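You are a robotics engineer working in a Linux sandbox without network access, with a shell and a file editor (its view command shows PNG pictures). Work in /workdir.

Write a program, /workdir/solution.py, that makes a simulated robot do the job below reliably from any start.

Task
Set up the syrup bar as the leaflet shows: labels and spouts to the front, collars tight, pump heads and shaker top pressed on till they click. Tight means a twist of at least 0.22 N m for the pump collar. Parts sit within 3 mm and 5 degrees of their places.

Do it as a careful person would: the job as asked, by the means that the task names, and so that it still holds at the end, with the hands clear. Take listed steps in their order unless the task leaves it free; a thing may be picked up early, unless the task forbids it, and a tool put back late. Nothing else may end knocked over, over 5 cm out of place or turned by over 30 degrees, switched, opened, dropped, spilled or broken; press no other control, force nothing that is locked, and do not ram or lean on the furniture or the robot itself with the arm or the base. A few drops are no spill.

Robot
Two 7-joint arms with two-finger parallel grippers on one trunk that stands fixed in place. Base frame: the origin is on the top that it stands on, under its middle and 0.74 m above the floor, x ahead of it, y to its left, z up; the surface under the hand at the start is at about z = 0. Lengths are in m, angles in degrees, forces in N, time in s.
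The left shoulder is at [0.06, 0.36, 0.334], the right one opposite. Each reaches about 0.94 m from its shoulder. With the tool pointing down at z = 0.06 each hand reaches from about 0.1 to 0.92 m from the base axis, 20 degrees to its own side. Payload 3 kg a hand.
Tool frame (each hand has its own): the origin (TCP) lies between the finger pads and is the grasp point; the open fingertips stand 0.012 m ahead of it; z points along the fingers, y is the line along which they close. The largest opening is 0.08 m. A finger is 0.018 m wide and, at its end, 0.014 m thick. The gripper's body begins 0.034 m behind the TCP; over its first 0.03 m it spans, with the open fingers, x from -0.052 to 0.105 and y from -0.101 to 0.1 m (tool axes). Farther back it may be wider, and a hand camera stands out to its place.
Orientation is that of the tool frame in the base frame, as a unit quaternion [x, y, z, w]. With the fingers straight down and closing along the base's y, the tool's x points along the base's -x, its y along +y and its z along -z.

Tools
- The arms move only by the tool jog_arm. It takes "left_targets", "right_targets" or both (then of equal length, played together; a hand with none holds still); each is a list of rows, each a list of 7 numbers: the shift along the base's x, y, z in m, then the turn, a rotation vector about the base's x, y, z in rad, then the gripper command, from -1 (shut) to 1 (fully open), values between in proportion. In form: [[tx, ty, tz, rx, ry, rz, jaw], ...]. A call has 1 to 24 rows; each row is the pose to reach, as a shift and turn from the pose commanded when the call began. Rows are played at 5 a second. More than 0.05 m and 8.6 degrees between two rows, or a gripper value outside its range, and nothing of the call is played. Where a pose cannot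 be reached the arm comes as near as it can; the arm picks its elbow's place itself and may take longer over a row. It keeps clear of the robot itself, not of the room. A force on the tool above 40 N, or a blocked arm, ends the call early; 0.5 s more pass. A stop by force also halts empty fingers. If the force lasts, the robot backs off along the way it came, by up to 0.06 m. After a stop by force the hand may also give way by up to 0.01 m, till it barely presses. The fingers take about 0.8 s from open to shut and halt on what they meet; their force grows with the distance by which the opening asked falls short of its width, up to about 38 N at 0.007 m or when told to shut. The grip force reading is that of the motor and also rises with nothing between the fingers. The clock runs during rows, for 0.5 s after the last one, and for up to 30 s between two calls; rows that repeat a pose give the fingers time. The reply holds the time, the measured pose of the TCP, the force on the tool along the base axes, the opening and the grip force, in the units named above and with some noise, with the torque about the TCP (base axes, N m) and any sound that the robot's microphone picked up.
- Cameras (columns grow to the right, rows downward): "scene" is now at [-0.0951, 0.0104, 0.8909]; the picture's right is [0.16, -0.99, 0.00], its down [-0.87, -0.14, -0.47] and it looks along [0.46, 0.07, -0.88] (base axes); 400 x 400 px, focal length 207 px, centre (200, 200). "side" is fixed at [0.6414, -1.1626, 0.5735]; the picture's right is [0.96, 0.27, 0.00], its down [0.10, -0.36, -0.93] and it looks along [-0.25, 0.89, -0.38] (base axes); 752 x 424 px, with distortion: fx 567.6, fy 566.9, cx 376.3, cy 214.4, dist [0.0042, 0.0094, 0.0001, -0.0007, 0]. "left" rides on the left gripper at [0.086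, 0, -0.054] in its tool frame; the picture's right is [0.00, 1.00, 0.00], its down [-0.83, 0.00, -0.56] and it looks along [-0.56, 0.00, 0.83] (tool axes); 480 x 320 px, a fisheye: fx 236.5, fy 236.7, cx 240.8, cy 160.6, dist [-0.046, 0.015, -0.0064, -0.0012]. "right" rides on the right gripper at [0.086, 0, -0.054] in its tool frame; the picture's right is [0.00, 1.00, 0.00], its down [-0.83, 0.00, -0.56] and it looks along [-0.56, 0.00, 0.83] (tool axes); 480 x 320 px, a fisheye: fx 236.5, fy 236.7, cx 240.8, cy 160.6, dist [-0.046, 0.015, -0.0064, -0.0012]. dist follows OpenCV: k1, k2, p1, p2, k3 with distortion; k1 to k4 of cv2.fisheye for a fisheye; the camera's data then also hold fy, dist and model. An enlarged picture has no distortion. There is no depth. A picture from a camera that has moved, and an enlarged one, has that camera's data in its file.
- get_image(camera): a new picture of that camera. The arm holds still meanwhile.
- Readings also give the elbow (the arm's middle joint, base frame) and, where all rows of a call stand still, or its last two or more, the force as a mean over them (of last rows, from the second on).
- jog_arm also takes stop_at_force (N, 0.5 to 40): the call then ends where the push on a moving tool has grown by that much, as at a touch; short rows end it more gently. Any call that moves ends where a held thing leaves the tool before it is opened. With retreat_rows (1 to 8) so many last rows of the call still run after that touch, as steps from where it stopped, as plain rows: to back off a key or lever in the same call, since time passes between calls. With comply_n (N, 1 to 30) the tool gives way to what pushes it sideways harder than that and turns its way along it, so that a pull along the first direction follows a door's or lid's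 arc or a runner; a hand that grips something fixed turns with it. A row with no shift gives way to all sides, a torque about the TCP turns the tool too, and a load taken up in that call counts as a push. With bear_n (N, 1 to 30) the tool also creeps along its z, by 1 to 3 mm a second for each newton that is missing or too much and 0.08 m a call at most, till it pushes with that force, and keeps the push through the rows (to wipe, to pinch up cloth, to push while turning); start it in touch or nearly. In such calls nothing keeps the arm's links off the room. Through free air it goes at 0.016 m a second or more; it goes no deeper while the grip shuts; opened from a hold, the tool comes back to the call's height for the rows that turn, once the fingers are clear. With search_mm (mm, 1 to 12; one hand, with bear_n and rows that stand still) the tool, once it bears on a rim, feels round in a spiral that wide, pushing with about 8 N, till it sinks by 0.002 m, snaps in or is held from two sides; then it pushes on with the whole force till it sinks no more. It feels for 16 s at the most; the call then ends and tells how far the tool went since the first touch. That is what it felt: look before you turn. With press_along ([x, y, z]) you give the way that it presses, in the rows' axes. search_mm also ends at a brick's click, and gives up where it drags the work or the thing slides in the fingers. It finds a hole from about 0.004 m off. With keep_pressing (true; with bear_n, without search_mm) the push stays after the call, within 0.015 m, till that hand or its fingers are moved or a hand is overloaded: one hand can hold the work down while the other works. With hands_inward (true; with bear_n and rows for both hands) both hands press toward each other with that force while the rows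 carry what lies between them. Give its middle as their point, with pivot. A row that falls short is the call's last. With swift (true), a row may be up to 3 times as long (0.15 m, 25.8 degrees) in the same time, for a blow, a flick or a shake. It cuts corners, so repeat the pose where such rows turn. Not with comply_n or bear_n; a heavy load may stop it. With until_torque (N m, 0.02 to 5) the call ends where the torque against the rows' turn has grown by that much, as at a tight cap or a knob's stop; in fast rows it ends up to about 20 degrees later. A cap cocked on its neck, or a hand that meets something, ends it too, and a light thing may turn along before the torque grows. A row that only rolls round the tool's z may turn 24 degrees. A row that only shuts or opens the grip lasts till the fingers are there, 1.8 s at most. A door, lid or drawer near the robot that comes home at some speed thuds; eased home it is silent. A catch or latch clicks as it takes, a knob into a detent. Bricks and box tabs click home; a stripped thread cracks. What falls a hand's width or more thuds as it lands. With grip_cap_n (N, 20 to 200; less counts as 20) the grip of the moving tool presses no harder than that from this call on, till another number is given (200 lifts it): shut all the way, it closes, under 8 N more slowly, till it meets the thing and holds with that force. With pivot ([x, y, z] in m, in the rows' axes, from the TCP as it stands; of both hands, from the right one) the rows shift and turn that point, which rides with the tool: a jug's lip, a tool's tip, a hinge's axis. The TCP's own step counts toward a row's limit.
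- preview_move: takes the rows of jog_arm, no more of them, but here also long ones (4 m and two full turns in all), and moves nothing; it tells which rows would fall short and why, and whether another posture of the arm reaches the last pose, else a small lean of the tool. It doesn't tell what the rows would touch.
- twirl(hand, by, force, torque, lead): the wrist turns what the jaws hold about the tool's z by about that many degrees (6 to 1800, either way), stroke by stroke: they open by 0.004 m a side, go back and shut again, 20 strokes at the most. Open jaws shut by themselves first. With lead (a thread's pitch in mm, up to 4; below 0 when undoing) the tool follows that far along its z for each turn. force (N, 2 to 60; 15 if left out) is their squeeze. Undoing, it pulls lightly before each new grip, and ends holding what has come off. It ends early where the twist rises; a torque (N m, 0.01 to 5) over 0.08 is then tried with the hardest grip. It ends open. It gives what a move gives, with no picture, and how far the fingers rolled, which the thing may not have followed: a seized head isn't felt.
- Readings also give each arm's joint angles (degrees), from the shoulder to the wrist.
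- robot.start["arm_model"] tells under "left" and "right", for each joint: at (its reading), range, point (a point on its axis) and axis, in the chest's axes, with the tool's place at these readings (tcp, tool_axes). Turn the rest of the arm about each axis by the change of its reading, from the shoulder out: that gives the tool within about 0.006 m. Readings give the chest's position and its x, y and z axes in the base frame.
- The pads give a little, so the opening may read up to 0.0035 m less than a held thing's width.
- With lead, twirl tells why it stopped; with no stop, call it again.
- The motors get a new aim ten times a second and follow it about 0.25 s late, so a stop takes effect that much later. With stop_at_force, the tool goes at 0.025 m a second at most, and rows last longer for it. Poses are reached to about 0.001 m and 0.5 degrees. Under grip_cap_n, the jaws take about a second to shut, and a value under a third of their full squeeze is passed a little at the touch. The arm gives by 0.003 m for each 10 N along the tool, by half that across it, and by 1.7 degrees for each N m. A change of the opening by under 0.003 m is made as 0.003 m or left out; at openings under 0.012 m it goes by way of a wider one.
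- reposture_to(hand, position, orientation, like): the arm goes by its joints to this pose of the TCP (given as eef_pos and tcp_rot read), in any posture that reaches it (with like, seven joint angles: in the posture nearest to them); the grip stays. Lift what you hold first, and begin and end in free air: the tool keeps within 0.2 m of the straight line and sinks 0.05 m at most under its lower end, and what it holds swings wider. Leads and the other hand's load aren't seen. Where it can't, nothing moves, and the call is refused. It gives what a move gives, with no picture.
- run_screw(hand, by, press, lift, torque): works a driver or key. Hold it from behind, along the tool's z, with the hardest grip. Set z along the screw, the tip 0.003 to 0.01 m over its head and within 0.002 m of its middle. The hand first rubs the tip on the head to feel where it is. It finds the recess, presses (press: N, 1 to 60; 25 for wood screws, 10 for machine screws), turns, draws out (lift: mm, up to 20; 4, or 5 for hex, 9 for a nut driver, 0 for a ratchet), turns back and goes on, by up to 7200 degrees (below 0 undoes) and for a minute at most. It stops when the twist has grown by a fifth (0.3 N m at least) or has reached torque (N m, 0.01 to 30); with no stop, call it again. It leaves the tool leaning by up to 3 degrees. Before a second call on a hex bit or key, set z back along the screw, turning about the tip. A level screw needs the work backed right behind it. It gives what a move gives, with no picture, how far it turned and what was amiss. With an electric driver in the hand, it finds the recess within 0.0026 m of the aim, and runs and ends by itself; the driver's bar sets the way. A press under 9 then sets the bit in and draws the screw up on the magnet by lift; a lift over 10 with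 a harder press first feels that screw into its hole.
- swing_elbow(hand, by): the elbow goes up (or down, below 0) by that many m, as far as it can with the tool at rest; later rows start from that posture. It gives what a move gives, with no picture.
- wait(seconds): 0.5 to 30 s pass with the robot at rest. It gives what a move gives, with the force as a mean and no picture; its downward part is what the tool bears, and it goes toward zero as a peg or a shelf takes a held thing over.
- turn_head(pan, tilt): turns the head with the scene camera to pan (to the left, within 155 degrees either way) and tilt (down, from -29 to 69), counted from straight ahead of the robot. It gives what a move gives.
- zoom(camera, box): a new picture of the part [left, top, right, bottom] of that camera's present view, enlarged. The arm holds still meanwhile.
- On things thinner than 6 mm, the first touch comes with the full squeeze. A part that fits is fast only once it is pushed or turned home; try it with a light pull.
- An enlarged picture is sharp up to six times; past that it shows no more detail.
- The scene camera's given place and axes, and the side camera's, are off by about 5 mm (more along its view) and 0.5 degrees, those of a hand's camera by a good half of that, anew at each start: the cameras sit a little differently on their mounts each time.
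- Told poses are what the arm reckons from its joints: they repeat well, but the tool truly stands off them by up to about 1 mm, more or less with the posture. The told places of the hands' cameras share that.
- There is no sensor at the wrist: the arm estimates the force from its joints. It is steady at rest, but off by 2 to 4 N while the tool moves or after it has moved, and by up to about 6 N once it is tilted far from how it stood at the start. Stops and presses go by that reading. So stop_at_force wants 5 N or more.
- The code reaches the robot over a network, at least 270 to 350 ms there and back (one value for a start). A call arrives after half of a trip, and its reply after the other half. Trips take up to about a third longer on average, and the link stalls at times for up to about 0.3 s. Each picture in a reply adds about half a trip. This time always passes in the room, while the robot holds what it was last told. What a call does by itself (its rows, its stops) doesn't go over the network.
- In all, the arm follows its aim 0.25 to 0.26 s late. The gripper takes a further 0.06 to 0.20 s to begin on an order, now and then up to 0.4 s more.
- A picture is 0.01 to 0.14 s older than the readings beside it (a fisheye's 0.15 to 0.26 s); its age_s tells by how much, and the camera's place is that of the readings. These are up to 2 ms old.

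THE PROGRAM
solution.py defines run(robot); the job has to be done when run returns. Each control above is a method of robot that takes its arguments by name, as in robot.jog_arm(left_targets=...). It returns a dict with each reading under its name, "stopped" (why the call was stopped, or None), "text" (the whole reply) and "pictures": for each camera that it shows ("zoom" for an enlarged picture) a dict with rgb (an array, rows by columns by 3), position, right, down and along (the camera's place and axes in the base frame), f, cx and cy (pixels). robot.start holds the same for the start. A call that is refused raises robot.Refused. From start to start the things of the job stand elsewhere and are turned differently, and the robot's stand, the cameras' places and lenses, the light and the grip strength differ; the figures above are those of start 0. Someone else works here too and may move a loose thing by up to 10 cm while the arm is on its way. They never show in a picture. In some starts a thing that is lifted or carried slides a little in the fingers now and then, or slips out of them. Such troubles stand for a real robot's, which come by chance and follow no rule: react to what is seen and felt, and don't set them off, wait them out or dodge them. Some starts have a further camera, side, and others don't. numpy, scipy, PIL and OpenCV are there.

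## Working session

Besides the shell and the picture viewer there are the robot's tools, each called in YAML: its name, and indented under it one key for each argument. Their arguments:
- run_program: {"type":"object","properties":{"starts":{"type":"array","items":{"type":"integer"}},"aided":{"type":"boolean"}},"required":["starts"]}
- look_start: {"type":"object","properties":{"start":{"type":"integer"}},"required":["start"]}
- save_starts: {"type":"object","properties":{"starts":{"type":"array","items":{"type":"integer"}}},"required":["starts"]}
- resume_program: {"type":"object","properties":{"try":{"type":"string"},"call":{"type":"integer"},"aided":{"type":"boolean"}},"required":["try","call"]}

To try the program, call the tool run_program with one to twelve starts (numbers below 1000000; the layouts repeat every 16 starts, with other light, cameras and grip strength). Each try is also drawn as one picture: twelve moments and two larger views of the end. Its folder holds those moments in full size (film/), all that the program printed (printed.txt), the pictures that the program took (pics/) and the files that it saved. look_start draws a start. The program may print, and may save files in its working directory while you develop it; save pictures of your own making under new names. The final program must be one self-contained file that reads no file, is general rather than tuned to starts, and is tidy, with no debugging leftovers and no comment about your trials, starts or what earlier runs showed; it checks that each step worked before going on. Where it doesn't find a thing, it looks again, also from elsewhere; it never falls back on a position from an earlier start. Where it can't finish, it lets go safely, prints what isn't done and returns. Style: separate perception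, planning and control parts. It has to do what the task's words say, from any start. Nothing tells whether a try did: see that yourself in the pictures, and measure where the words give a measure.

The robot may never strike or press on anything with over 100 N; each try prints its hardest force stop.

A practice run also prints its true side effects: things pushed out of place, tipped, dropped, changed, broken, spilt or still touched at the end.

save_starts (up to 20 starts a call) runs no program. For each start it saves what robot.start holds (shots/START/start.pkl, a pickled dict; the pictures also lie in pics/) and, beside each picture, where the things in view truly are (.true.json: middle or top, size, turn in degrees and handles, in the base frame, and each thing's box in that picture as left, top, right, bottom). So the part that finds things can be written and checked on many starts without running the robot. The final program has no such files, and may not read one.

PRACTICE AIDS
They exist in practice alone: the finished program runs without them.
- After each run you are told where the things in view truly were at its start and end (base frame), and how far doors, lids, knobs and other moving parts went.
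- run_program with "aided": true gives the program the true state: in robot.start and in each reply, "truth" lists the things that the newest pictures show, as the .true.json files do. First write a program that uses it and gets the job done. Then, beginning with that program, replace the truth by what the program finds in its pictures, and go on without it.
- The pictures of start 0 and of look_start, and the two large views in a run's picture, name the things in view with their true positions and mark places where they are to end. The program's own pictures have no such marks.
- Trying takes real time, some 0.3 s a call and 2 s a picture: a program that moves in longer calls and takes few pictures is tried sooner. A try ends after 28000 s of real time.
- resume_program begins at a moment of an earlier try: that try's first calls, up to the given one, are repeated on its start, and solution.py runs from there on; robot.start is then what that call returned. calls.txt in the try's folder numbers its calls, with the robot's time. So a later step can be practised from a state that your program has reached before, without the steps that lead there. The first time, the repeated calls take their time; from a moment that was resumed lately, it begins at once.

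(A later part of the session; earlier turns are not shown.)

View /workdir/v/a.png

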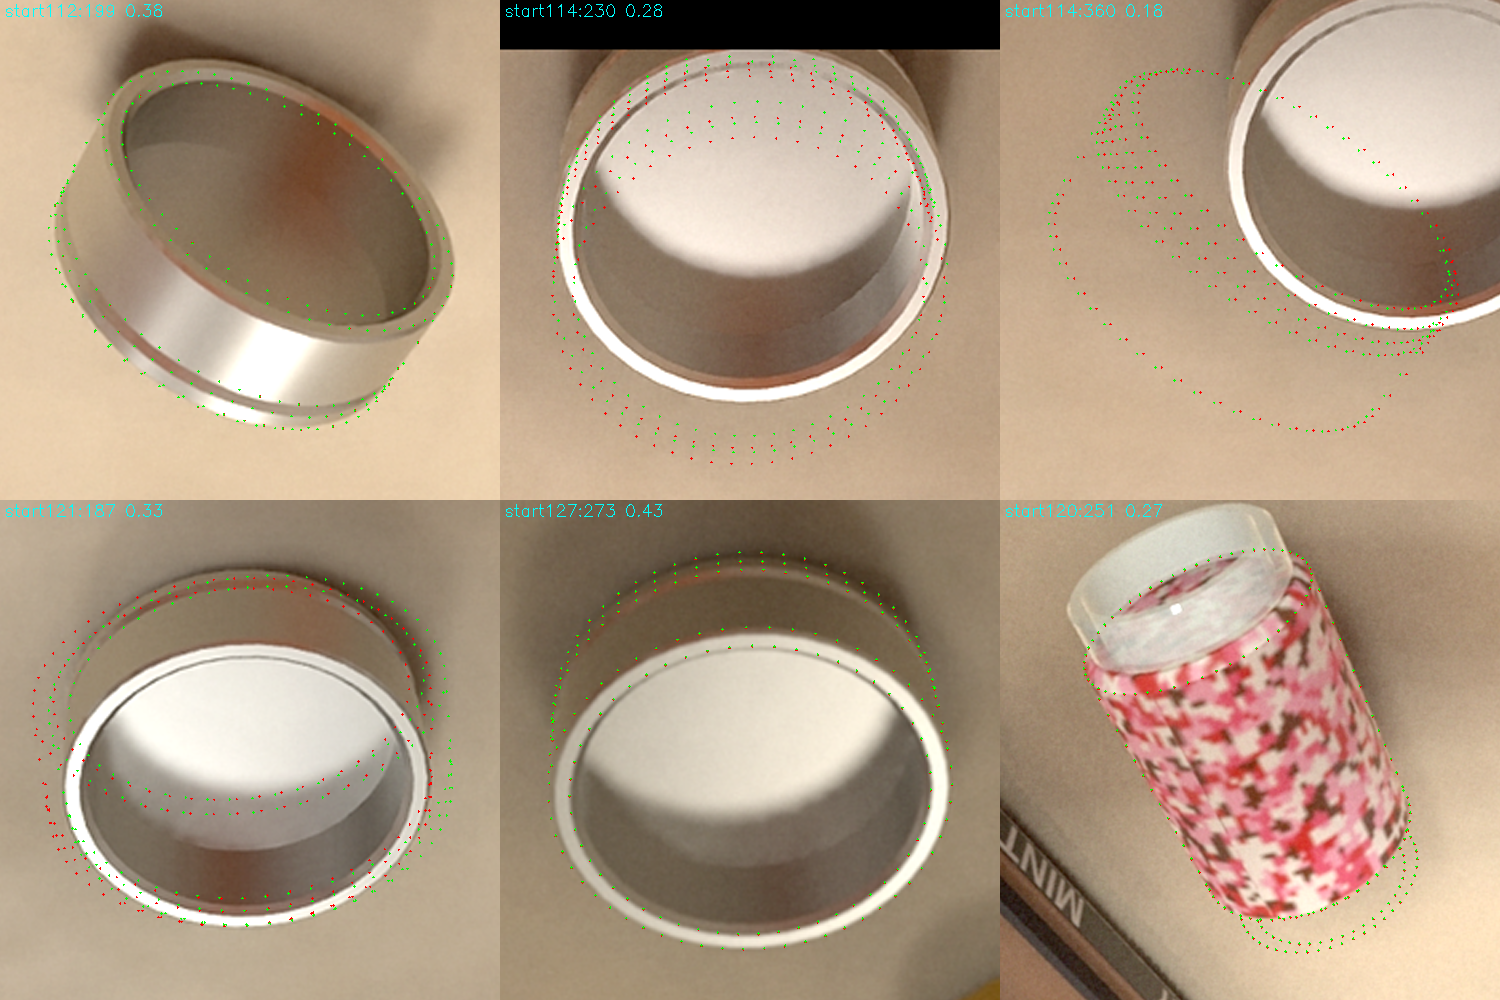

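```bash
cd /workdir && ls && ls dev && wc -l dev/p*.py
```

```text
__pycache__
dev
dev_bak1
dev_bak2
dev_bak3
dev_bak4
dev_bak5
dev_bak6
dev_bak7
pics
runs
shots
solution.py
start0
t30.py
t31.py
t32.py
t33.py
t34.py
t35.py
t36.py
t37.py
t38.py
t39.py
t40.py
t41.py
t42.py
t43.py
t44.py
t45.py
t46.py
v
base_x.py
build.py
devtail.py
fitlib.py
kin.py
kin0.py
kin1.py
lf
lg
lib.py
off.py
offjob.py
ov.py
ov2.py
p0_head.py
p1_shapes.py
p2a_fit.py
p2b_find.py
p3_plan.py
p3b_grasp.py
p4_move.py
p5_scout.py
p6_job.py
regress.py
show.py
smoke.py
sub.py
t1.py
t10.py
t11.py
t12.py
t12b.py
t13.py
t14.py
t15.py
t16.py
t17.py
t18.py
t19.py
t1b.py
t2.py
t20.py
t21.py
t22.py
t23.py
t24.py
t25.py
t26.py
t27.py
t28.py
t29.py
t3.py
t30.py
t31.py
t32.py
t33.py
t34.py
t35.py
t3b.py
t4.py
t5.py
t6.py
t7.py
t8.py
t8b.py
t9.py
t_dbg.py
t_reach.py
x1.py
x10.py
x11.py
x2.py
x3.py
x_data.py
x_survey.py
   129 dev/p0_head.py
   223 dev/p1_shapes.py
   305 dev/p2a_fit.py
   166 dev/p2b_find.py
   310 dev/p3_plan.py
   373 dev/p3b_grasp.py
   156 dev/p4_move.py
   329 dev/p5_scout.py
   422 dev/p6_job.py
  2413 total
```

```bash
cd /workdir && cat dev/p6_job.py
```

```text
# ======================================================================================================
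# Control, part 3: handling the parts
# ======================================================================================================

THREAD_TRAVEL, THREAD_DEGREES, COLLAR_TORQUE = 0.0065, 730, 0.4
PRESSES = (22, 33)


class Hands:
    """The skills. `retreats` holds for each hand the pose in free air that it goes back to when a step fails."""

    def __init__(self, body, room, planner, mover, scout):
        self.body, self.room, self.planner, self.mover, self.scout = body, room, planner, mover, scout
        self.loads, self.retreats = mover.loads, {}

    def straddle(self, load, picks):
        """Brings the open jaws round the thing. Returns the hand."""
        body, thing, hand, planned = self.body, load.thing, picks[0].hand, load.thing.pose
        if thing.shape is TROUGH:
            self.scout.look_at(thing, [hand])
        reach = self.mover.go(picks)
        body.grip(hand, load.hold.opening)

        def grasp():
            if load.hold.round:
                return shifted(reach.path[1], thing.pose[:3, 3] - planned[:3, 3])
            return thing.pose @ inverse(planned) @ reach.path[1]

        self.scout.inspect(hand, thing)
        if np.linalg.norm(rotation_between(grasp(), reach.path[1])) > 25 * DEG:
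            raise Trouble(f"the {thing.shape.name} is turned another way")
        self.retreats[hand] = backed(grasp(), STANDOFF)
        self.planner.failed.append(reach)
        body.glide(hand, backed(grasp(), STANDOFF - 0.02))
        body.glide(hand, grasp(), stop_at_force=10)
        self.scout.inspect(hand, thing, 0.003, 2 * DEG)
        body.settle(hand, grasp(), 0.0006)
        if np.linalg.norm(body.tool(hand)[:3, 3] - grasp()[:3, 3]) > 0.003:
            raise Trouble(f"the hand does not get near enough to the {thing.shape.name}")
        self.planner.failed.pop()
        return hand

    def grasp(self, hand, load):
        thing = load.thing
        held = load.held if any(load.hold.skews) else inverse(self.body.tool(hand)) @ thing.pose
        spin = yaw_of(inverse(held) @ load.held)
        held = held @ upright(0, 0, 0, spin - wrap(spin, thing.shape.symmetry or 1e-6))
        self.body.grip(hand, 0.0)
        if not load.hold.fits(self.body.width(hand)):
            self.body.grip(hand, load.hold.opening)
            raise self.scout.missing(thing) if thing.fell else Trouble(f"the jaws did not close on the {thing.shape.name}")
        jolted = thing.shape is TROUGH or load.hold is not HOLDS[thing.shape.kind]
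        self.loads[hand] = replace(load, held=held, source=thing.pose, jolted=jolted)
        thing.carrier, thing.fell = None, isinstance(thing.shape, Fallen)

    def pick(self, load, picks):
        """Takes the thing and lifts it. Returns the hand."""
        hand = self.straddle(load, picks)
        self.grasp(hand, load)
        self.retreats[hand] = raised(self.body.aims[hand], load.hold.lift)
        self.body.glide(hand, self.retreats[hand], 0.015)
        del self.retreats[hand]
        self.check_hold(hand)
        return hand

    def holds(self, hand):
        return bool(self.loads[hand]) and self.loads[hand].hold.fits(self.body.width(hand))

    def check_hold(self, hand):
        if not self.holds(hand):
            raise Trouble("the part slipped from the fingers")

    def seating(self, hand, target):
        """The tool pose that puts the held part at the target; a round one may keep its turn."""
        load = self.loads[hand]
        if load.hold.round:
            target = pose(target[:3, 3], turn("z", yaw_of(self.body.tool(hand) @ load.held @ inverse(target))) @ target[:3, :3])
        return target @ load.grip

    def carry(self, hand, targets, height):
        """Takes the held part to this height above one of the targets, and returns that one."""
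        reach = self.mover.go(self.planner.placings(hand, self.loads[hand], targets, height))
        self.retreats[hand] = reach.path[0]
        self.check_hold(hand)
        return reach.path[1] @ self.loads[hand].held

    def bring(self, hand, site):
        """Brings the held part to just above its site. Returns the tool pose that seats it."""
        self.carry(hand, site.targets, site.looks[0])
        if site.base.shape is not STAND:
            self.scout.look_past_load(hand, site.base.thing)
        for height, lower in zip(site.looks, site.looks[1:] + (site.entry + 0.003,)):
            self.scout.inspect_load(hand, site)
            seated = self.seating(hand, site.pose)
            self.body.glide(hand, raised(seated, height))
            self.retreats[hand] = raised(seated, site.looks[0])
            self.body.glide(hand, raised(seated, lower), stop_at_force=8)
        self.body.settle(hand, raised(seated, lower), 0.0004, 0.2 * DEG if site.shape is TROUGH else 0.6 * DEG)
        return seated

    def above(self, hand, T):
        return self.body.tool(hand)[2, 3] - T[2, 3]

    def push(self, hand, seated, force):
        self.body.push_down(hand, self.above(hand, seated), force)
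        self.check_hold(hand)

    def clicked(self):
        return self.body.heard("snap", "click")

    def lower(self, hand, seated, rest, caught):
        """Lowers the held part into a hole or onto a pin as far as a light push takes it."""
        self.body.sounds.clear()
        self.push(hand, seated, 7)
        if self.above(hand, seated) > rest + 0.0015:
            self.push(hand, seated, 11)
        if self.above(hand, seated) > caught and not self.clicked():
            self.body.feel_for_hole(hand)
        if self.above(hand, seated) > caught and not self.clicked():
            raise Trouble(f"the {self.loads[hand].thing.shape.name} does not go in")

    def press(self, hand, site, seated):
        """Presses the held part down on its site. Returns whether it clicked."""
        for force in PRESSES:
            if not self.clicked():
                self.push(hand, seated, force)
        if not self.clicked() and self.above(hand, seated) > site.rest / 2:
            raise Trouble(f"the {site.shape.name} does not go home")
        return self.clicked()

    def press_by_fingertips(self, site):
        """Presses once more on the part that sits at the site. Returns whether it clicked."""
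        body, lid = self.body, site.pose[:3, 3] + (site.shape.points[:, 2].max() + 0.012) * UP
        paths = [[tool_pose(lid + height * UP, heading) for height in (STANDOFF, 0.0)] for heading in SPINS]
        reach = self.mover.go(cheapest_first(reach for hand in HANDS for reach in self.planner.reaches(hand, paths, 0.0, self.room.pile(site.base.thing))))
        hand, self.retreats[reach.hand] = reach.hand, reach.path[0]
        body.grip(hand, 0.002)
        body.move(hand, raised(reach.path[1], site.entry + 0.003), stop_at_force=8)
        body.sounds.clear()
        for force in PRESSES:
            if not self.clicked():
                body.push_down(hand, self.above(hand, reach.path[1]), force)
        self.withdraw(hand)
        body.grip(hand, 0.06)
        return self.clicked()

    def screw(self, hand, site):
        """Turns the collar between the open jaws down its thread. Returns whether it became tight. One that jams long
        before the thread's end is turned back and started anew."""
        body, lowest, turned = self.body, site.pose[2, 3] + 0.0205, 0
        for _ in range(5):
            to_go = THREAD_TRAVEL * np.clip(1 - turned / THREAD_DEGREES, 0, 1)
            body.move(hand, raised(body.aims[hand], lowest + to_go + 0.0015 - body.tool(hand)[2, 3]), stop_at_force=8)
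            reply = body.twirl(hand, by=900, force=22, torque=COLLAR_TORQUE, lead=float(max(0.2, 400 * (to_go + 0.0015))))
            turned += abs(reply["fingers rolled"])
            if "torque asked for" in (reply["stopped"] or ""):
                if turned > 0.7 * THREAD_DEGREES:
                    return True
                body.twirl(hand, by=-float(turned + 90), force=30, torque=2 * COLLAR_TORQUE, lead=-1000 * THREAD_TRAVEL * 360 / THREAD_DEGREES)
                turned = 0
        return False

    def straighten(self, hand, site):
        """Turns the head between the open jaws on its pump till its spout points to the front."""
        head = site.thing
        for _ in range(3):
            self.scout.inspect(hand, head, 0.003, 15 * DEG)
            if abs(site.twist(head)) < 2.5 * DEG:
                return
            turned = head.pose @ upright(0, 0, 0, site.twist(head))
            self.body.grip(hand, 0.0)
            self.body.move(hand, turned @ inverse(head.pose) @ self.body.aims[hand])
            self.body.grip(hand, HOLDS[HEAD].opening)
            head.pose = turned

    def let_go(self, hand):
        load = self.loads[hand]
        thing, T = load.thing, self.body.tool(hand) @ load.held
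        self.body.grip(hand, load.hold.opening)
        self.loads[hand], self.retreats[hand] = None, backed(self.body.tool(hand), STANDOFF)
        if thing.fell and lean_of(T) > 45 * DEG:
            thing.shape, T = thing.shape.righted, T @ thing.shape.rest
        thing.pose = upright(*T[:3, 3], yaw_of(T))

    def withdraw(self, hand):
        self.body.glide(hand, backed(self.body.aims[hand], STANDOFF))
        del self.retreats[hand]

    def put_by(self, hand, targets=()):
        """Sets the held part down at one of these poses, or else at any free spot or where it came from."""
        load = self.loads[hand]
        thing, height = load.thing, load.hold.lift
        target = self.carry(hand, targets or sum(self.planner.rests(thing), []) + [load.source], height)
        self.scout.inspect_load(hand)
        seated = self.seating(hand, target)
        self.body.glide(hand, raised(seated, height))
        self.body.move(hand, raised(seated, 0.03 if thing.shape.kind is PUMP else 0.012), stop_at_force=8)
        if thing.fell and thing.shape.kind is not PUMP:
            self.body.move(hand, seated, 0.002, stop_at_force=7)
        else:
            self.lower(hand, seated, 0.02, 0.02)
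        self.let_go(hand)
        thing.put_by, thing.carrier = True, self.room.all(RACK)[0] if thing.shape is PUMP else None
        thing.pose[2, 3] = RACKED_Z if thing.carrier else 0.0 if thing.fell else target[2, 3]
        self.withdraw(hand)

    def recover(self):
        """After a failed step: notes what has fallen, and brings the hands back into free air."""
        for hand in HANDS:
            if self.loads[hand] and not self.holds(hand):
                load, self.loads[hand] = self.loads[hand], None
                thing = load.thing
                thing.pose, thing.fell = upright(*self.body.tool(hand)[:2, 3]), True
                if thing.shape is PUMP and apart(thing.pose, load.source) < 0.01:
                    thing.pose, thing.carrier = load.source, self.room.all(RACK)[0]
                else:
                    self.room.lose(thing)
            if self.loads[hand]:
                self.loads[hand].jolted = True
            if hand in self.retreats:
                self.body.move(hand, self.retreats.pop(hand))

    def give_up(self):
        """Sets down what is still held, on a free spot or else on what lies below, and parks the arms."""
        with suppress(Trouble):
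            self.recover()
        for hand in filter(self.loads.get, HANDS):
            with suppress(Trouble):
                self.put_by(hand)
            with suppress(Trouble):
                if self.loads[hand]:
                    self.body.move(hand, raised(self.body.aims[hand], -self.body.tool(hand)[2, 3]), stop_at_force=7)
                    self.let_go(hand)
                    self.withdraw(hand)
        with suppress(Trouble):
            self.mover.park_both()


# ======================================================================================================
# Control, part 4: the job
# ======================================================================================================

ATTEMPTS, EASY = 10, 8.5


class Job:
    def __init__(self, robot):
        self.body, self.room = Body(robot), Room()
        self.planner = Planner(self.body, self.room)
        self.mover = Mover(self.body, self.planner)
        self.scout = Scout(self.body, self.room, self.planner, self.mover)
        self.hands = Hands(self.body, self.room, self.planner, self.mover, self.scout)
        self.sites = []

    def tidy(self, site):
        """Finds what is lost, and stands up what has fallen over."""
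        for kind in [thing.shape.kind for thing in self.room.lost if not thing.carrier]:
            self.scout.find(kind)
        for thing in [thing for thing in self.room.things if thing.shape.kind in FALLEN]:
            for turns in range(6):
                if thing.fell and not thing.carrier:
                    self.scout.identify(thing)
                if isinstance(thing.shape, Fallen) and not (turns < 5 and (self.relay(thing, np.inf) or self.make_way(thing, site))):
                    raise Trouble(f"the {thing.shape.name} has fallen and can't be stood up")

    def loose(self, site):
        """The parts that could go to the site, the nearest first."""
        self.tidy(site)
        if all(thing.placed for thing in self.room.all(site.shape)):
            self.scout.find(RACK if site.shape is PUMP else site.shape)
        return sorted((thing for thing in self.room.all(site.shape) if not thing.placed), key=lambda thing: apart(thing.pose, site.pose))

    def fetch(self, site):
        """Picks up a part for the site, by way of a free spot where no one grip serves well. Returns the hand."""
        holds = [HOLDS[site.shape]] + (MAKESHIFTS[TROUGH] if site.shape is TROUGH else [])
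        for limit in (EASY, 1.5 * EASY, np.inf, np.inf):
            things = self.loose(site)
            if site.shape in FLASKS:
                self.scout.read_label(things[0])
            for thing in things:
                plan = self.planner.transfer(thing, holds, site.targets, site.looks[0], limit)
                if plan:
                    return self.hands.pick(*plan)
            fresh = [thing for thing in things if not thing.put_by and thing.shape is not PUMP]
            if not any(self.relay(thing, limit) for thing in fresh) and limit == np.inf and not self.make_way(things[0], site):
                self.relay(things[0], limit)
        raise Trouble(f"the {site.shape.name} is out of reach")

    def relay(self, thing, limit, shunned=()):
        """Takes the thing to a free spot, well away from the solids `shunned`. Returns whether there is a way to do so that
        costs less than `limit`."""
        holds = [HOLDS[thing.shape]] + MAKESHIFTS.get(thing.shape, [])
        for targets in self.planner.rests(thing, shunned) if self.planner.within_reach(thing, holds) else ():
            plan = self.planner.transfer(thing, holds, targets, holds[0].lift, limit + 1)
            if plan:
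                self.hands.put_by(self.hands.pick(replace(plan[0], tries=0), plan[1]), targets)
                return True
        return False

    def make_way(self, part, site):
        """Puts by the loose thing that is most in the way of taking the part to its site. Returns whether there was one."""
        wanted = moved(part.shape.bulk, part.pose) + moved(part.shape.bulk, site.pose)
        gaps = {thing: distances(wanted, thing.pose[:3, 3]).min() for thing in self.room.things
                if thing.shape in HOLDS and not thing.carrier and thing is not part}
        near = sorted((thing for thing in gaps if gaps[thing] < ELBOW_ROOM), key=lambda thing: gaps[thing] - thing.shape.points[:, 2].max())
        return any(self.relay(thing, np.inf, wanted) for thing in near)

    def take(self, site):
        """Returns a hand that holds a part for the site."""
        for hand, load in self.hands.loads.items():
            if load and load.tries:
                return hand
            if load:
                self.hands.put_by(hand)
        return self.fetch(site)

    def mount(self, site):
        """Puts a part into the site and makes it fast."""
        hands, hand = self.hands, self.take(site)
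        thing = hands.loads[hand].thing
        hands.loads[hand].tries -= 1
        seated = hands.bring(hand, site)
        hands.lower(hand, seated, site.rest, site.caught)
        site.fast = site.shape in (HEAD, TOP) and hands.press(hand, site, seated)
        hands.let_go(hand)
        thing.pose = upright(*site.pose[:3, 3], yaw_of(thing.pose))
        if site.shape not in (COLLAR, HEAD, TOP):
            hands.withdraw(hand)
            self.check(hand, site, thing)
            site.take(thing)
            site.done = True
            return
        site.take(thing)
        if site.shape is COLLAR:
            site.done = hands.screw(hand, site)
        elif site.shape is HEAD:
            hands.straighten(hand, site)
        hands.withdraw(hand)

    def review(self, site):
        """Looks at a head or a top from above. Presses it again if it has not clicked, and turns a head right."""
        thing, site.done = site.thing, False
        site.fast = site.fast or self.hands.press_by_fingertips(site)
        for _ in range(3):
            self.scout.look_at(thing)
            site.done = site.fast and (site.shape is TOP or abs(site.twist(thing)) < 3.5 * DEG)
            if site.done or not site.fast:
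                return
            plan = self.planner.transfer(thing, [HOLDS[HEAD]], site.targets, site.looks[0])
            if not plan:
                raise Trouble("the pump head is out of reach")
            hand = self.hands.straddle(*plan)
            self.hands.straighten(hand, site)
            self.hands.withdraw(hand)

    def check(self, hand, site, thing):
        """Looks whether a part that has been set in stands right; if not, it stays a loose part."""
        try:
            self.scout.inspect(hand, thing, 0.008)
        except Missing:
            self.scout.look_at(thing)
        if thing.shape in FLASKS:
            self.scout.read_label(thing, by_sight=True)
        turned = thing.shape in FLASKS and abs(site.twist(thing)) > 4.5 * DEG
        if turned or apart(thing.pose, site.pose) > 0.004:
            raise Trouble(f"the {thing.shape.name} does not stand right")

    def miss(self, thing, site):
        """Takes a thing that was not seen for moved, along with its pile. What is on the stand gets a second look
        first, and then a part just set on is taken to have fallen off."""
        if thing.bottom.shape is STAND and self.scout.misses(thing.shape, thing.pose) < 2:
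            return
        if thing is site.thing and not site.fast:
            site.vacate()
        if thing.fell:
            thing.carrier = None
        for hand in filter(self.hands.loads.get, HANDS):
            self.hands.put_by(hand)
        self.room.lose(thing.bottom)

    def fill(self, site):
        """Tries till the site has its part, getting over what goes wrong on the way."""
        last = None
        for _ in range(ATTEMPTS):
            try:
                self.hands.recover()
                if isinstance(last, Missing):
                    self.miss(last.thing, site)
                if not site.thing:
                    self.mount(site)
                if site.shape in (HEAD, TOP):
                    self.review(site)
                return
            except Trouble as trouble:
                print(f"{site.name}: {trouble}")
                last = trouble
        raise Trouble(f"the {site.name} could not be fitted")

    def explore(self):
        for _ in range(3):
            try:
                self.sites = leaflet_steps(self.scout.explore())
                return
            except Trouble as trouble:
                print(f"looking round: {trouble}")
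        raise Trouble("the table could not be surveyed")


def run(robot):
    job = Job(robot)
    try:
        job.explore()
        for site in job.sites + [site for site in job.sites if site.shape is HEAD]:
            job.fill(site)
        job.mover.park_both()
    except Trouble as trouble:
        print(f"Stopped: {trouble}.")
        job.hands.give_up()
    undone = [site.name for site in job.sites or leaflet_steps(None) if not site.done]
    print(f"Not done, or not confirmed: {', '.join(undone)}." if undone else "The syrup bar is set up.")
```

```bash
cd /workdir && cat dev/p5_scout.py
```

```text
# ======================================================================================================
# Control, part 2: getting about, and looking for things
# ======================================================================================================

INVENTORY = {STAND: 1, RACK: 1, **{flask: 1 for flask in FLASKS}, SHAKER: 1, TROUGH: 1, COLLAR: 4, HEAD: 4, TOP: 1, PUMP: 4}
SURE, LIKELY, DOUBTFUL, PRINTED = 0.75, 0.55, 0.42, 0.22
LEAST_SUPPORT = {SHAKER: 0.28, FALLEN[SHAKER][0]: 0.3, FALLEN[PUMP][0]: 0.55}


class NoWay(Trouble):
    """The arm can't be brought to where it is wanted."""


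class Missing(Trouble):
    def __init__(self, thing):
        super().__init__(f"the {thing.shape.name} is not where it was")
        self.thing = thing


class Mover:
    """Takes the hands about the room, with what they carry."""

    def __init__(self, body, planner):
        self.body, self.planner = body, planner
        self.loads = {hand: None for hand in HANDS}

    def space(self, hand):
        other = self.body.posture(OTHER[hand])
        if self.loads[hand]:
            return self.planner.carrying(hand, other, self.loads[hand])
        return self.planner.space(hand, other, opening=self.body.width(hand))

    def steer(self, hand, goal):
        """Takes the tool by rows along the line that a move of the joints to the goal would give it."""
        start = self.body.posture(hand)
        steps = np.linspace(0, 1, int(np.abs(goal - start).max() / (20 * DEG)) + 2)[:, None]
        poses = self.body.arms[hand].tool(start + steps * (goal - start))
        return self.space(hand).allows(start, poses) and all(self.body.move(hand, T) for T in poses[1:])

    def travel(self, hand, goal):
        """Returns whether the tool got to where the posture has it."""
        for _ in range(4):
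            way = [] if self.body.is_at(hand, goal) else self.space(hand).way(self.body.posture(hand), goal)
            if way is None:
                return False
            refused = next((q for q in way if not self.body.reposture(hand, q)), None)
            if refused is None:
                return True
            if self.steer(hand, refused):
                if refused is way[-1]:
                    return True
            elif not self.body.reposture(hand, (self.body.posture(hand) + refused) / 2):
                return False
        return False

    def park(self, hand):
        if not any(self.travel(hand, posture) for posture in self.planner.parks(hand)):
            raise Trouble(f"there is no way to park the {hand} arm")

    def park_both(self):
        for hand in sorted(HANDS, key=lambda hand: self.body.tool(hand)[2, 3]):
            self.park(hand)

    def go(self, reaches):
        """Goes to the start of the first of these reaches that there is a way to, and returns it."""
        for reach in reaches[:8]:
            hand = reach.hand
            self.planner.failed.append(reach)
            if self.travel(OTHER[hand], reach.park) and self.travel(hand, reach.posture):
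                if self.body.is_at(hand, reach.posture) or reach.space.allows(self.body.posture(hand), reach.path):
                    return self.planner.failed.pop()
        raise NoWay("there is no way to get there")


class Scout:
    """Finds the things, and keeps their poses in the room up to date."""

    def __init__(self, body, room, planner, mover):
        self.body, self.room, self.planner, self.mover = body, room, planner, mover
        self.cameras = Cameras(body, room)
        self.doubts, self.vacant = [], []
        self.ground = lattice(np.arange(0.04, 0.72, 0.03), np.arange(-0.8, 0.82, 0.03), [0.01])
        self.unseen = np.ones(len(self.ground), bool)
        extent = body.arms["left"].balls(np.array([body.posture("left"), PARKS["left"][0]]), ARM_BALLS)[..., 1] + ARM_BALLS[:, 4]
        room.area[1, 1] = extent.max() + 0.03

    def explore(self):
        """Learns the room and the cameras' mounts, and finds all parts. Returns the stand."""
        body, room = self.body, self.room
        room.unknown_height = 0.27
        self.mover.park_both()
        stand = self.find_stand()
        room.unknown_height = 0.17
        for hand in HANDS:
            self.calibrate_hand(hand, stand)
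        self.mover.park_both()
        picture = self.cameras.overview()
        picture.blockers = body.shadow("scene")
        seen = locate(STAND, stand.pose, picture, 0.025, 1 * DEG, UNCALIBRATED)
        self.cameras.mounts["scene"] = calibrate(STAND, [picture], [seen.pose], known=stand.pose)[1]
        room.things = [stand]
        self.find_furniture(picture)
        picture.blockers += room.blockers()
        self.take_stock(picture, room.area)
        self.search(INVENTORY)
        room.unknown_height = 0.0
        return stand

    def find_furniture(self, picture):
        self.room.area = table_edges(picture, table_colour(picture, np.array([[0.1, 0.5], [-0.45, 0.4]])))
        self.room.things.append(Thing(LEAFLET, spot_leaflet(picture, self.room.area).pose))

    def find_stand(self):
        for pan, tilt in ((0, 62), (15, 56), (-15, 56)):
            self.body.call("turn_head", pan=pan, tilt=tilt)
            picture, self.room.things = self.cameras.overview(), []
            self.find_furniture(picture)
            for score, T in spot(STAND, picture, self.room.area, 1, self.room.bulk(), UNCALIBRATED):
                if score > DOUBTFUL:
                    return self.room.add(STAND, upright(*T[:2, 3], 0, yaw_of(T)))
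        raise Trouble("the stand is not to be seen")

    def calibrate_hand(self, hand, stand):
        """Learns a hand camera's mount from two opposite views of the stand, between which only the wrist turns."""
        above, axis = stand.pose[:3, 3] + 0.2 * UP, yaw_of(stand.pose)
        paths = [[tool_pose(above, first + way * angle) for angle in (0, np.pi / 2, np.pi)]
                 for first in axis + np.radians([0, 180, 20, 160, 200, 340]) for way in (1, -1)]
        path = self.mover.go(self.planner.reaches(hand, paths)).path
        pictures, fits = [], []
        for turns in ([], path[1:]):
            for T in turns:
                self.body.glide(hand, T)
            pictures.append(self.cameras.closeup(hand, apply(self.body.tool(hand), [[-0.06, 0, 0.18]]), 0.125, [stand]))
            guesses = [stand.pose] if fits or hand != HANDS[0] else [stand.pose, stand.pose @ upright(0, 0, 0, np.pi)]
            fits.append(max((locate(STAND, T, pictures[-1], 0.024, 1.5 * DEG, UNCALIBRATED) for T in guesses), key=lambda fit: fit.support))
            stand.pose = upright(*fits[-1].pose[:2, 3], 0, yaw_of(fits[-1].pose))
        stand.pose, self.cameras.mounts[hand] = calibrate(STAND, pictures, [fit.pose for fit in fits])

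    def lacking(self, shape):
        return INVENTORY[shape.kind] - len(self.room.all(shape.kind))

    def misses(self, shape, T):
        """How often a close look has failed to show such a thing at this place."""
        return sum(shape.kind is other.kind and apart(T, place) < 0.01 for other, place in self.vacant)

    def missing(self, thing):
        self.vacant.append((thing.shape, thing.pose))
        return Missing(thing)

    def is_ruled_out(self, shape, T, picture):
        """A sighting from afar, or of a fallen part, does not count where a close look has shown that no such thing is there."""
        return self.misses(shape, T) > (0 if picture.camera == "scene" else 1 if isinstance(shape, Fallen) else np.inf)

    def sightings(self, kind, picture, area):
        """The best (score, shape, pose) for the lacking things of a kind, which may lie any way up if one of them fell."""
        fell, count = any(thing.fell and thing.shape.kind is kind for thing in self.room.lost), self.lacking(kind)
        shapes = [shape for shape in [kind] + FALLEN.get(kind, []) * fell if shape in PAINTS]
        found = [(score, shape, T) for shape in shapes for score, T in spot(shape, picture, area, count, self.room.bulk())[:count + 1]]
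        return sorted(found, key=lambda sighting: -sighting[0])

    def take_stock(self, picture, area):
        """Adds the things that are still lacking and that the picture shows in and about the area."""
        around = np.clip(area + [-0.06, 0.06], *self.room.area.T[..., None])
        for kind in filter(self.lacking, INVENTORY):
            for score, shape, T in self.sightings(kind, picture, around):
                if not self.room.has_room_for(shape, T) or self.is_ruled_out(shape, T, picture):
                    continue
                if score > (SURE if shape is kind or picture.camera == "scene" else LIKELY) and self.lacking(kind):
                    self.room.add(shape, upright(*T[:2, 3], 0, yaw_of(T))).signs = label_signs(T, picture) if shape in FLASKS else {}
                    picture.blockers += moved(shape.opaque, T)
                elif score > DOUBTFUL and (picture.camera == "scene" or apart(T, upright(*area.mean(1))) > 0.07):
                    self.doubts.append((score, shape, T))
        inside = ((self.ground[:, :2] > area[:, 0]) & (self.ground[:, :2] < area[:, 1])).all(1)
        self.unseen &= ~(inside & picture.shows(picture.project(self.ground), 20) & ~hidden(self.ground, picture.eye, picture.blockers, -0.012))

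    def lookout(self):
        """The next point worth a close look: a doubtful sighting, else the middle of the largest patch not yet seen."""
        self.doubts = sorted((doubt for doubt in self.doubts if self.lacking(doubt[1])), key=lambda doubt: doubt[0])
        if self.doubts:
            return self.doubts.pop()[2][:3, 3] + 0.02 * UP
        left = self.room.area[1, 1]
        bases = [cylinder(0.085, (0, 0.3), *arm.base[:2, 3]) for arm in self.body.arms.values()] + HEAD_POST[:1]
        points = self.ground[self.unseen & (np.abs(self.ground[:, 1] - left + 0.65) < 0.6) & (distances(self.room.bulk() + bases, self.ground).min(1) > 0.015)]
        if not len(points):
            return None
        worth = np.exp(-(np.linalg.norm(points[:, :2] - (0.25, left - 0.65), axis=1) / 0.45) ** 2)
        return points[((np.linalg.norm(points[:, None] - points, axis=-1) < 0.09) @ worth).argmax()]

    def search(self, shapes, looks=18):
        """Looks about with the hand cameras till none of these shapes is lacking, or nothing is left to look at."""
        for _ in range(looks):
            point = self.lookout() if any(map(self.lacking, shapes)) else None
            if point is None:
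                return
            self.unseen &= np.linalg.norm(self.ground - point, axis=1) > 0.035
            with suppress(NoWay):
                self.look_round(self.mover.go(self.planner.views(point, SPINS, 0.3)).hand, point)

    def find(self, shape):
        """Looks for a lacking thing: first round the place where it was lost, then all over the table."""
        room = self.room
        solids = shape.bulk + [solid for thing in room.lost for solid in moved(thing.shape.bulk, thing.pose)]
        room.unknown_height = max(solid.frame[2, 3] + solid.half[2] for solid in solids) + 0.01
        for thing in room.lost:
            self.doubts.append((1.0, thing.shape, thing.pose))
            self.unseen |= np.linalg.norm(self.ground[:, :2] - thing.pose[:2, 3], axis=1) < 0.13
        try:
            self.search([shape], 2)
            for _ in range(2):
                if self.lacking(shape):
                    self.mover.park_both()
                    self.take_stock(self.cameras.overview(), room.area)
                    self.search([shape], 10)
                    self.unseen |= bool(self.lacking(shape))
        finally:
            room.unknown_height = 0.0
        if self.lacking(shape):
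            for thing in room.lost:
                thing.fell = len(room.pile(thing.bottom)) == 1
            raise Trouble(f"a {shape.name} is not to be found")

    def look_round(self, hand, point, reach=0.12):
        area = np.column_stack([point[:2] - reach, np.minimum(point[:2] + reach, self.room.area[:, 1])])
        self.take_stock(self.cameras.closeup(hand, point[None], reach + 0.02), area)

    def looks_of(self, thing):
        """The shape that a thing shows: a pump's collar counts as a part of it."""
        return COLLARED_PUMP if thing.shape is PUMP and len(self.room.pile(thing)) > 1 else thing.shape

    def measure(self, thing, picture, radius, swing):
        """Updates the thing's pose from the picture. One that was found again where it seemed missing may show less clearly."""
        shape = self.looks_of(thing)
        fit = {TROUGH: locate_trough, HEAD: locate_head}.get(shape, partial(locate, shape))(thing.pose, picture, radius, swing)
        least = LEAST_SUPPORT.get(shape, 0.4) * (1 if thing.fell else max(0.6, 0.8 ** self.misses(shape, thing.pose)))
        if fit.support < least or len(fit.sure) < 40:
            raise self.missing(thing)
        measured = upright(*fit.pose[:2, 3], thing.pose[2, 3], yaw_of(fit.pose))
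        self.room.move(thing, measured)
        if thing.shape in FLASKS:
            for quarter, sign in label_signs(measured, picture).items():
                thing.signs[quarter] = max(sign, thing.signs.get(quarter, 0))

    def inspect(self, hand, thing, radius=0.012, swing=6 * DEG):
        """Measures a thing in a close-up of its own."""
        poses = turned_poses([thing.pose]) if thing.shape is HEAD else [thing.pose]
        points = np.vstack([apply(T, thing.shape.points) for T in poses])
        self.measure(thing, self.cameras.closeup(hand, points, radius + 0.004, [thing]), radius, swing)

    def inspect_load(self, hand, site=None):
        """Measures how the hand holds its part, and in the same picture where the base of its site stands."""
        tool, load = self.body.tool(hand), self.mover.loads[hand]
        thing = load.thing
        points, shown = apply(tool @ load.held, thing.shape.points), [thing]
        if site:
            base = site.base.thing
            there = apply(base.pose, base.shape.points)
            points = np.vstack([points, there[np.linalg.norm(there - site.pose[:3, 3], axis=1) < (0.06 if base.shape is PUMP else 0.16)]])
            shown += self.room.pile(base) if base.shape is PUMP else [base]
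        picture = self.cameras.closeup(hand, points, 0.008, shown)
        fit = locate_in_hand(thing.shape, tool @ load.held, tool, picture, load.jolted)
        if fit.support < 0.25:
            raise Trouble(f"the {thing.shape.name} is not seen in the hand")
        thing.pose, load.held = fit.pose, inverse(tool) @ fit.pose
        if site:
            picture.blockers += moved(thing.shape.bulk + thing.shape.opaque, thing.pose)
            self.measure(base, picture, 0.005, 1 * DEG if base.shape is STAND else 4 * DEG)

    def look_past_load(self, hand, base):
        """Shifts the hand, where that is needed for its camera to see the base past the part that it holds."""
        tool, load = self.body.aims[hand], self.mover.loads[hand]
        side, space, lens = tool[:3, 1], self.mover.space(hand), self.cameras.lenses[hand]
        riding = self.body.hand_shadow(hand) + moved(load.thing.shape.opaque, tool @ load.held)
        shifts = [0 * side, 0.018 * side, -0.018 * side] + [distance * np.cross(side, UP) for distance in (0.02, 0.04, 0.06)]
        counts = np.zeros(len(shifts))
        for k, shift in enumerate(shifts):
            if k == 0 or space.allows(self.body.posture(hand), [shifted(tool, shift / 2), shifted(tool, shift)]):
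                lens.pose = shifted(tool, shift) @ CAMERA_ON_TOOL
                lens.blockers = moved(riding, pose(shift)) + self.room.blockers([load.thing] + self.room.pile(base))
                counts[k] = len(Outline(self.looks_of(base), base.pose, lens).points)
        choice = np.argmax(counts >= 0.75 * counts.max())
        if choice:
            self.body.glide(hand, shifted(tool, shifts[choice]))

    def look_at(self, thing, hands=HANDS):
        """Measures a thing from a view of its own: the trough from its side, where both its ends show."""
        headings = yaw_of(thing.pose) + np.radians([90, -90, 70, 110, -70, -110]) if thing.shape is TROUGH else SPINS
        point = apply(thing.pose, thing.shape.lid * UP)
        self.inspect(self.mover.go(self.planner.views(point, headings, 0.24, hands, [thing])).hand, thing, 0.022)

    def identify(self, thing):
        """Finds out how a part lies that fell. A view along it tells its ends apart."""
        kind = thing.shape.kind
        for _ in range(2):
            axis, point = yaw_of(thing.pose), apply(thing.pose, thing.shape.lid * UP)
            views = partial(self.planner.views, point, distance=0.22, without=[thing])
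            hand = self.mover.go(views(axis + np.radians([0, 180, 25, 205, -25, 155])) or views(SPINS)).hand
            picture = self.cameras.closeup(hand, apply(thing.pose, thing.shape.points), 0.03, [thing])
            fits = [(0.03 * (shape is thing.shape and not yaw), shape, locate(shape, thing.pose @ upright(0, 0, 0, yaw), picture, 0.025, np.pi / 2))
                    for shape in [kind] + FALLEN[kind] for yaw in (0, np.pi) if yaw < shape.symmetry or not yaw]
            _, thing.shape, fit = max(fits, key=lambda guess: guess[0] + guess[2].support)
            thing.pose = upright(*fit.pose[:2, 3], 0, yaw_of(fit.pose))
            self.measure(thing, picture, 0.002, 2 * DEG)
            thing.fell = thing.shape is not kind
            if not thing.fell or abs(wrap(yaw_of(thing.pose) - axis, np.pi)) < 30 * DEG:
                return

    def read_label(self, flask, by_sight=False):
        """Looks at a flask till the face with its label is known, and makes that face its front. Unless the label has to
        be known `by_sight`, three blank faces tell where it is."""
        for _ in range(4):
            unseen = [quarter for quarter in range(4) if quarter not in flask.signs]
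            printed = [quarter for quarter, sign in flask.signs.items() if sign > PRINTED]
            if printed or len(unseen) == 1 and not by_sight:
                front = max(printed, key=flask.signs.get) if printed else unseen[0]
                flask.pose = flask.pose @ upright(0, 0, 0, front * np.pi / 2)
                flask.signs = {(quarter - front) % 4: sign for quarter, sign in flask.signs.items()}
                return
            if not unseen:
                flask.signs = {}
                continue
            toward = [yaw_of(flask.pose) + (quarter + 1) * np.pi / 2 for quarter in unseen]
            point, views = flask.pose[:3, 3] + 0.06 * UP, []
            for wanted in (2, 1):
                headings = [h for h in yaw_of(flask.pose) + np.arange(8) * np.pi / 4 if (np.cos(h - np.array(toward)) > 0.5).sum() >= wanted]
                views += [replace(view, cost=view.cost - 2 * wanted) for view in self.planner.views(point, headings, 0.25, HANDS, [flask], (10 * DEG, 0.0, 25 * DEG))]
            self.inspect(self.mover.go(cheapest_first(views)).hand, flask)
        raise Trouble(f"the label of the {flask.shape.name} is not to be seen")
```

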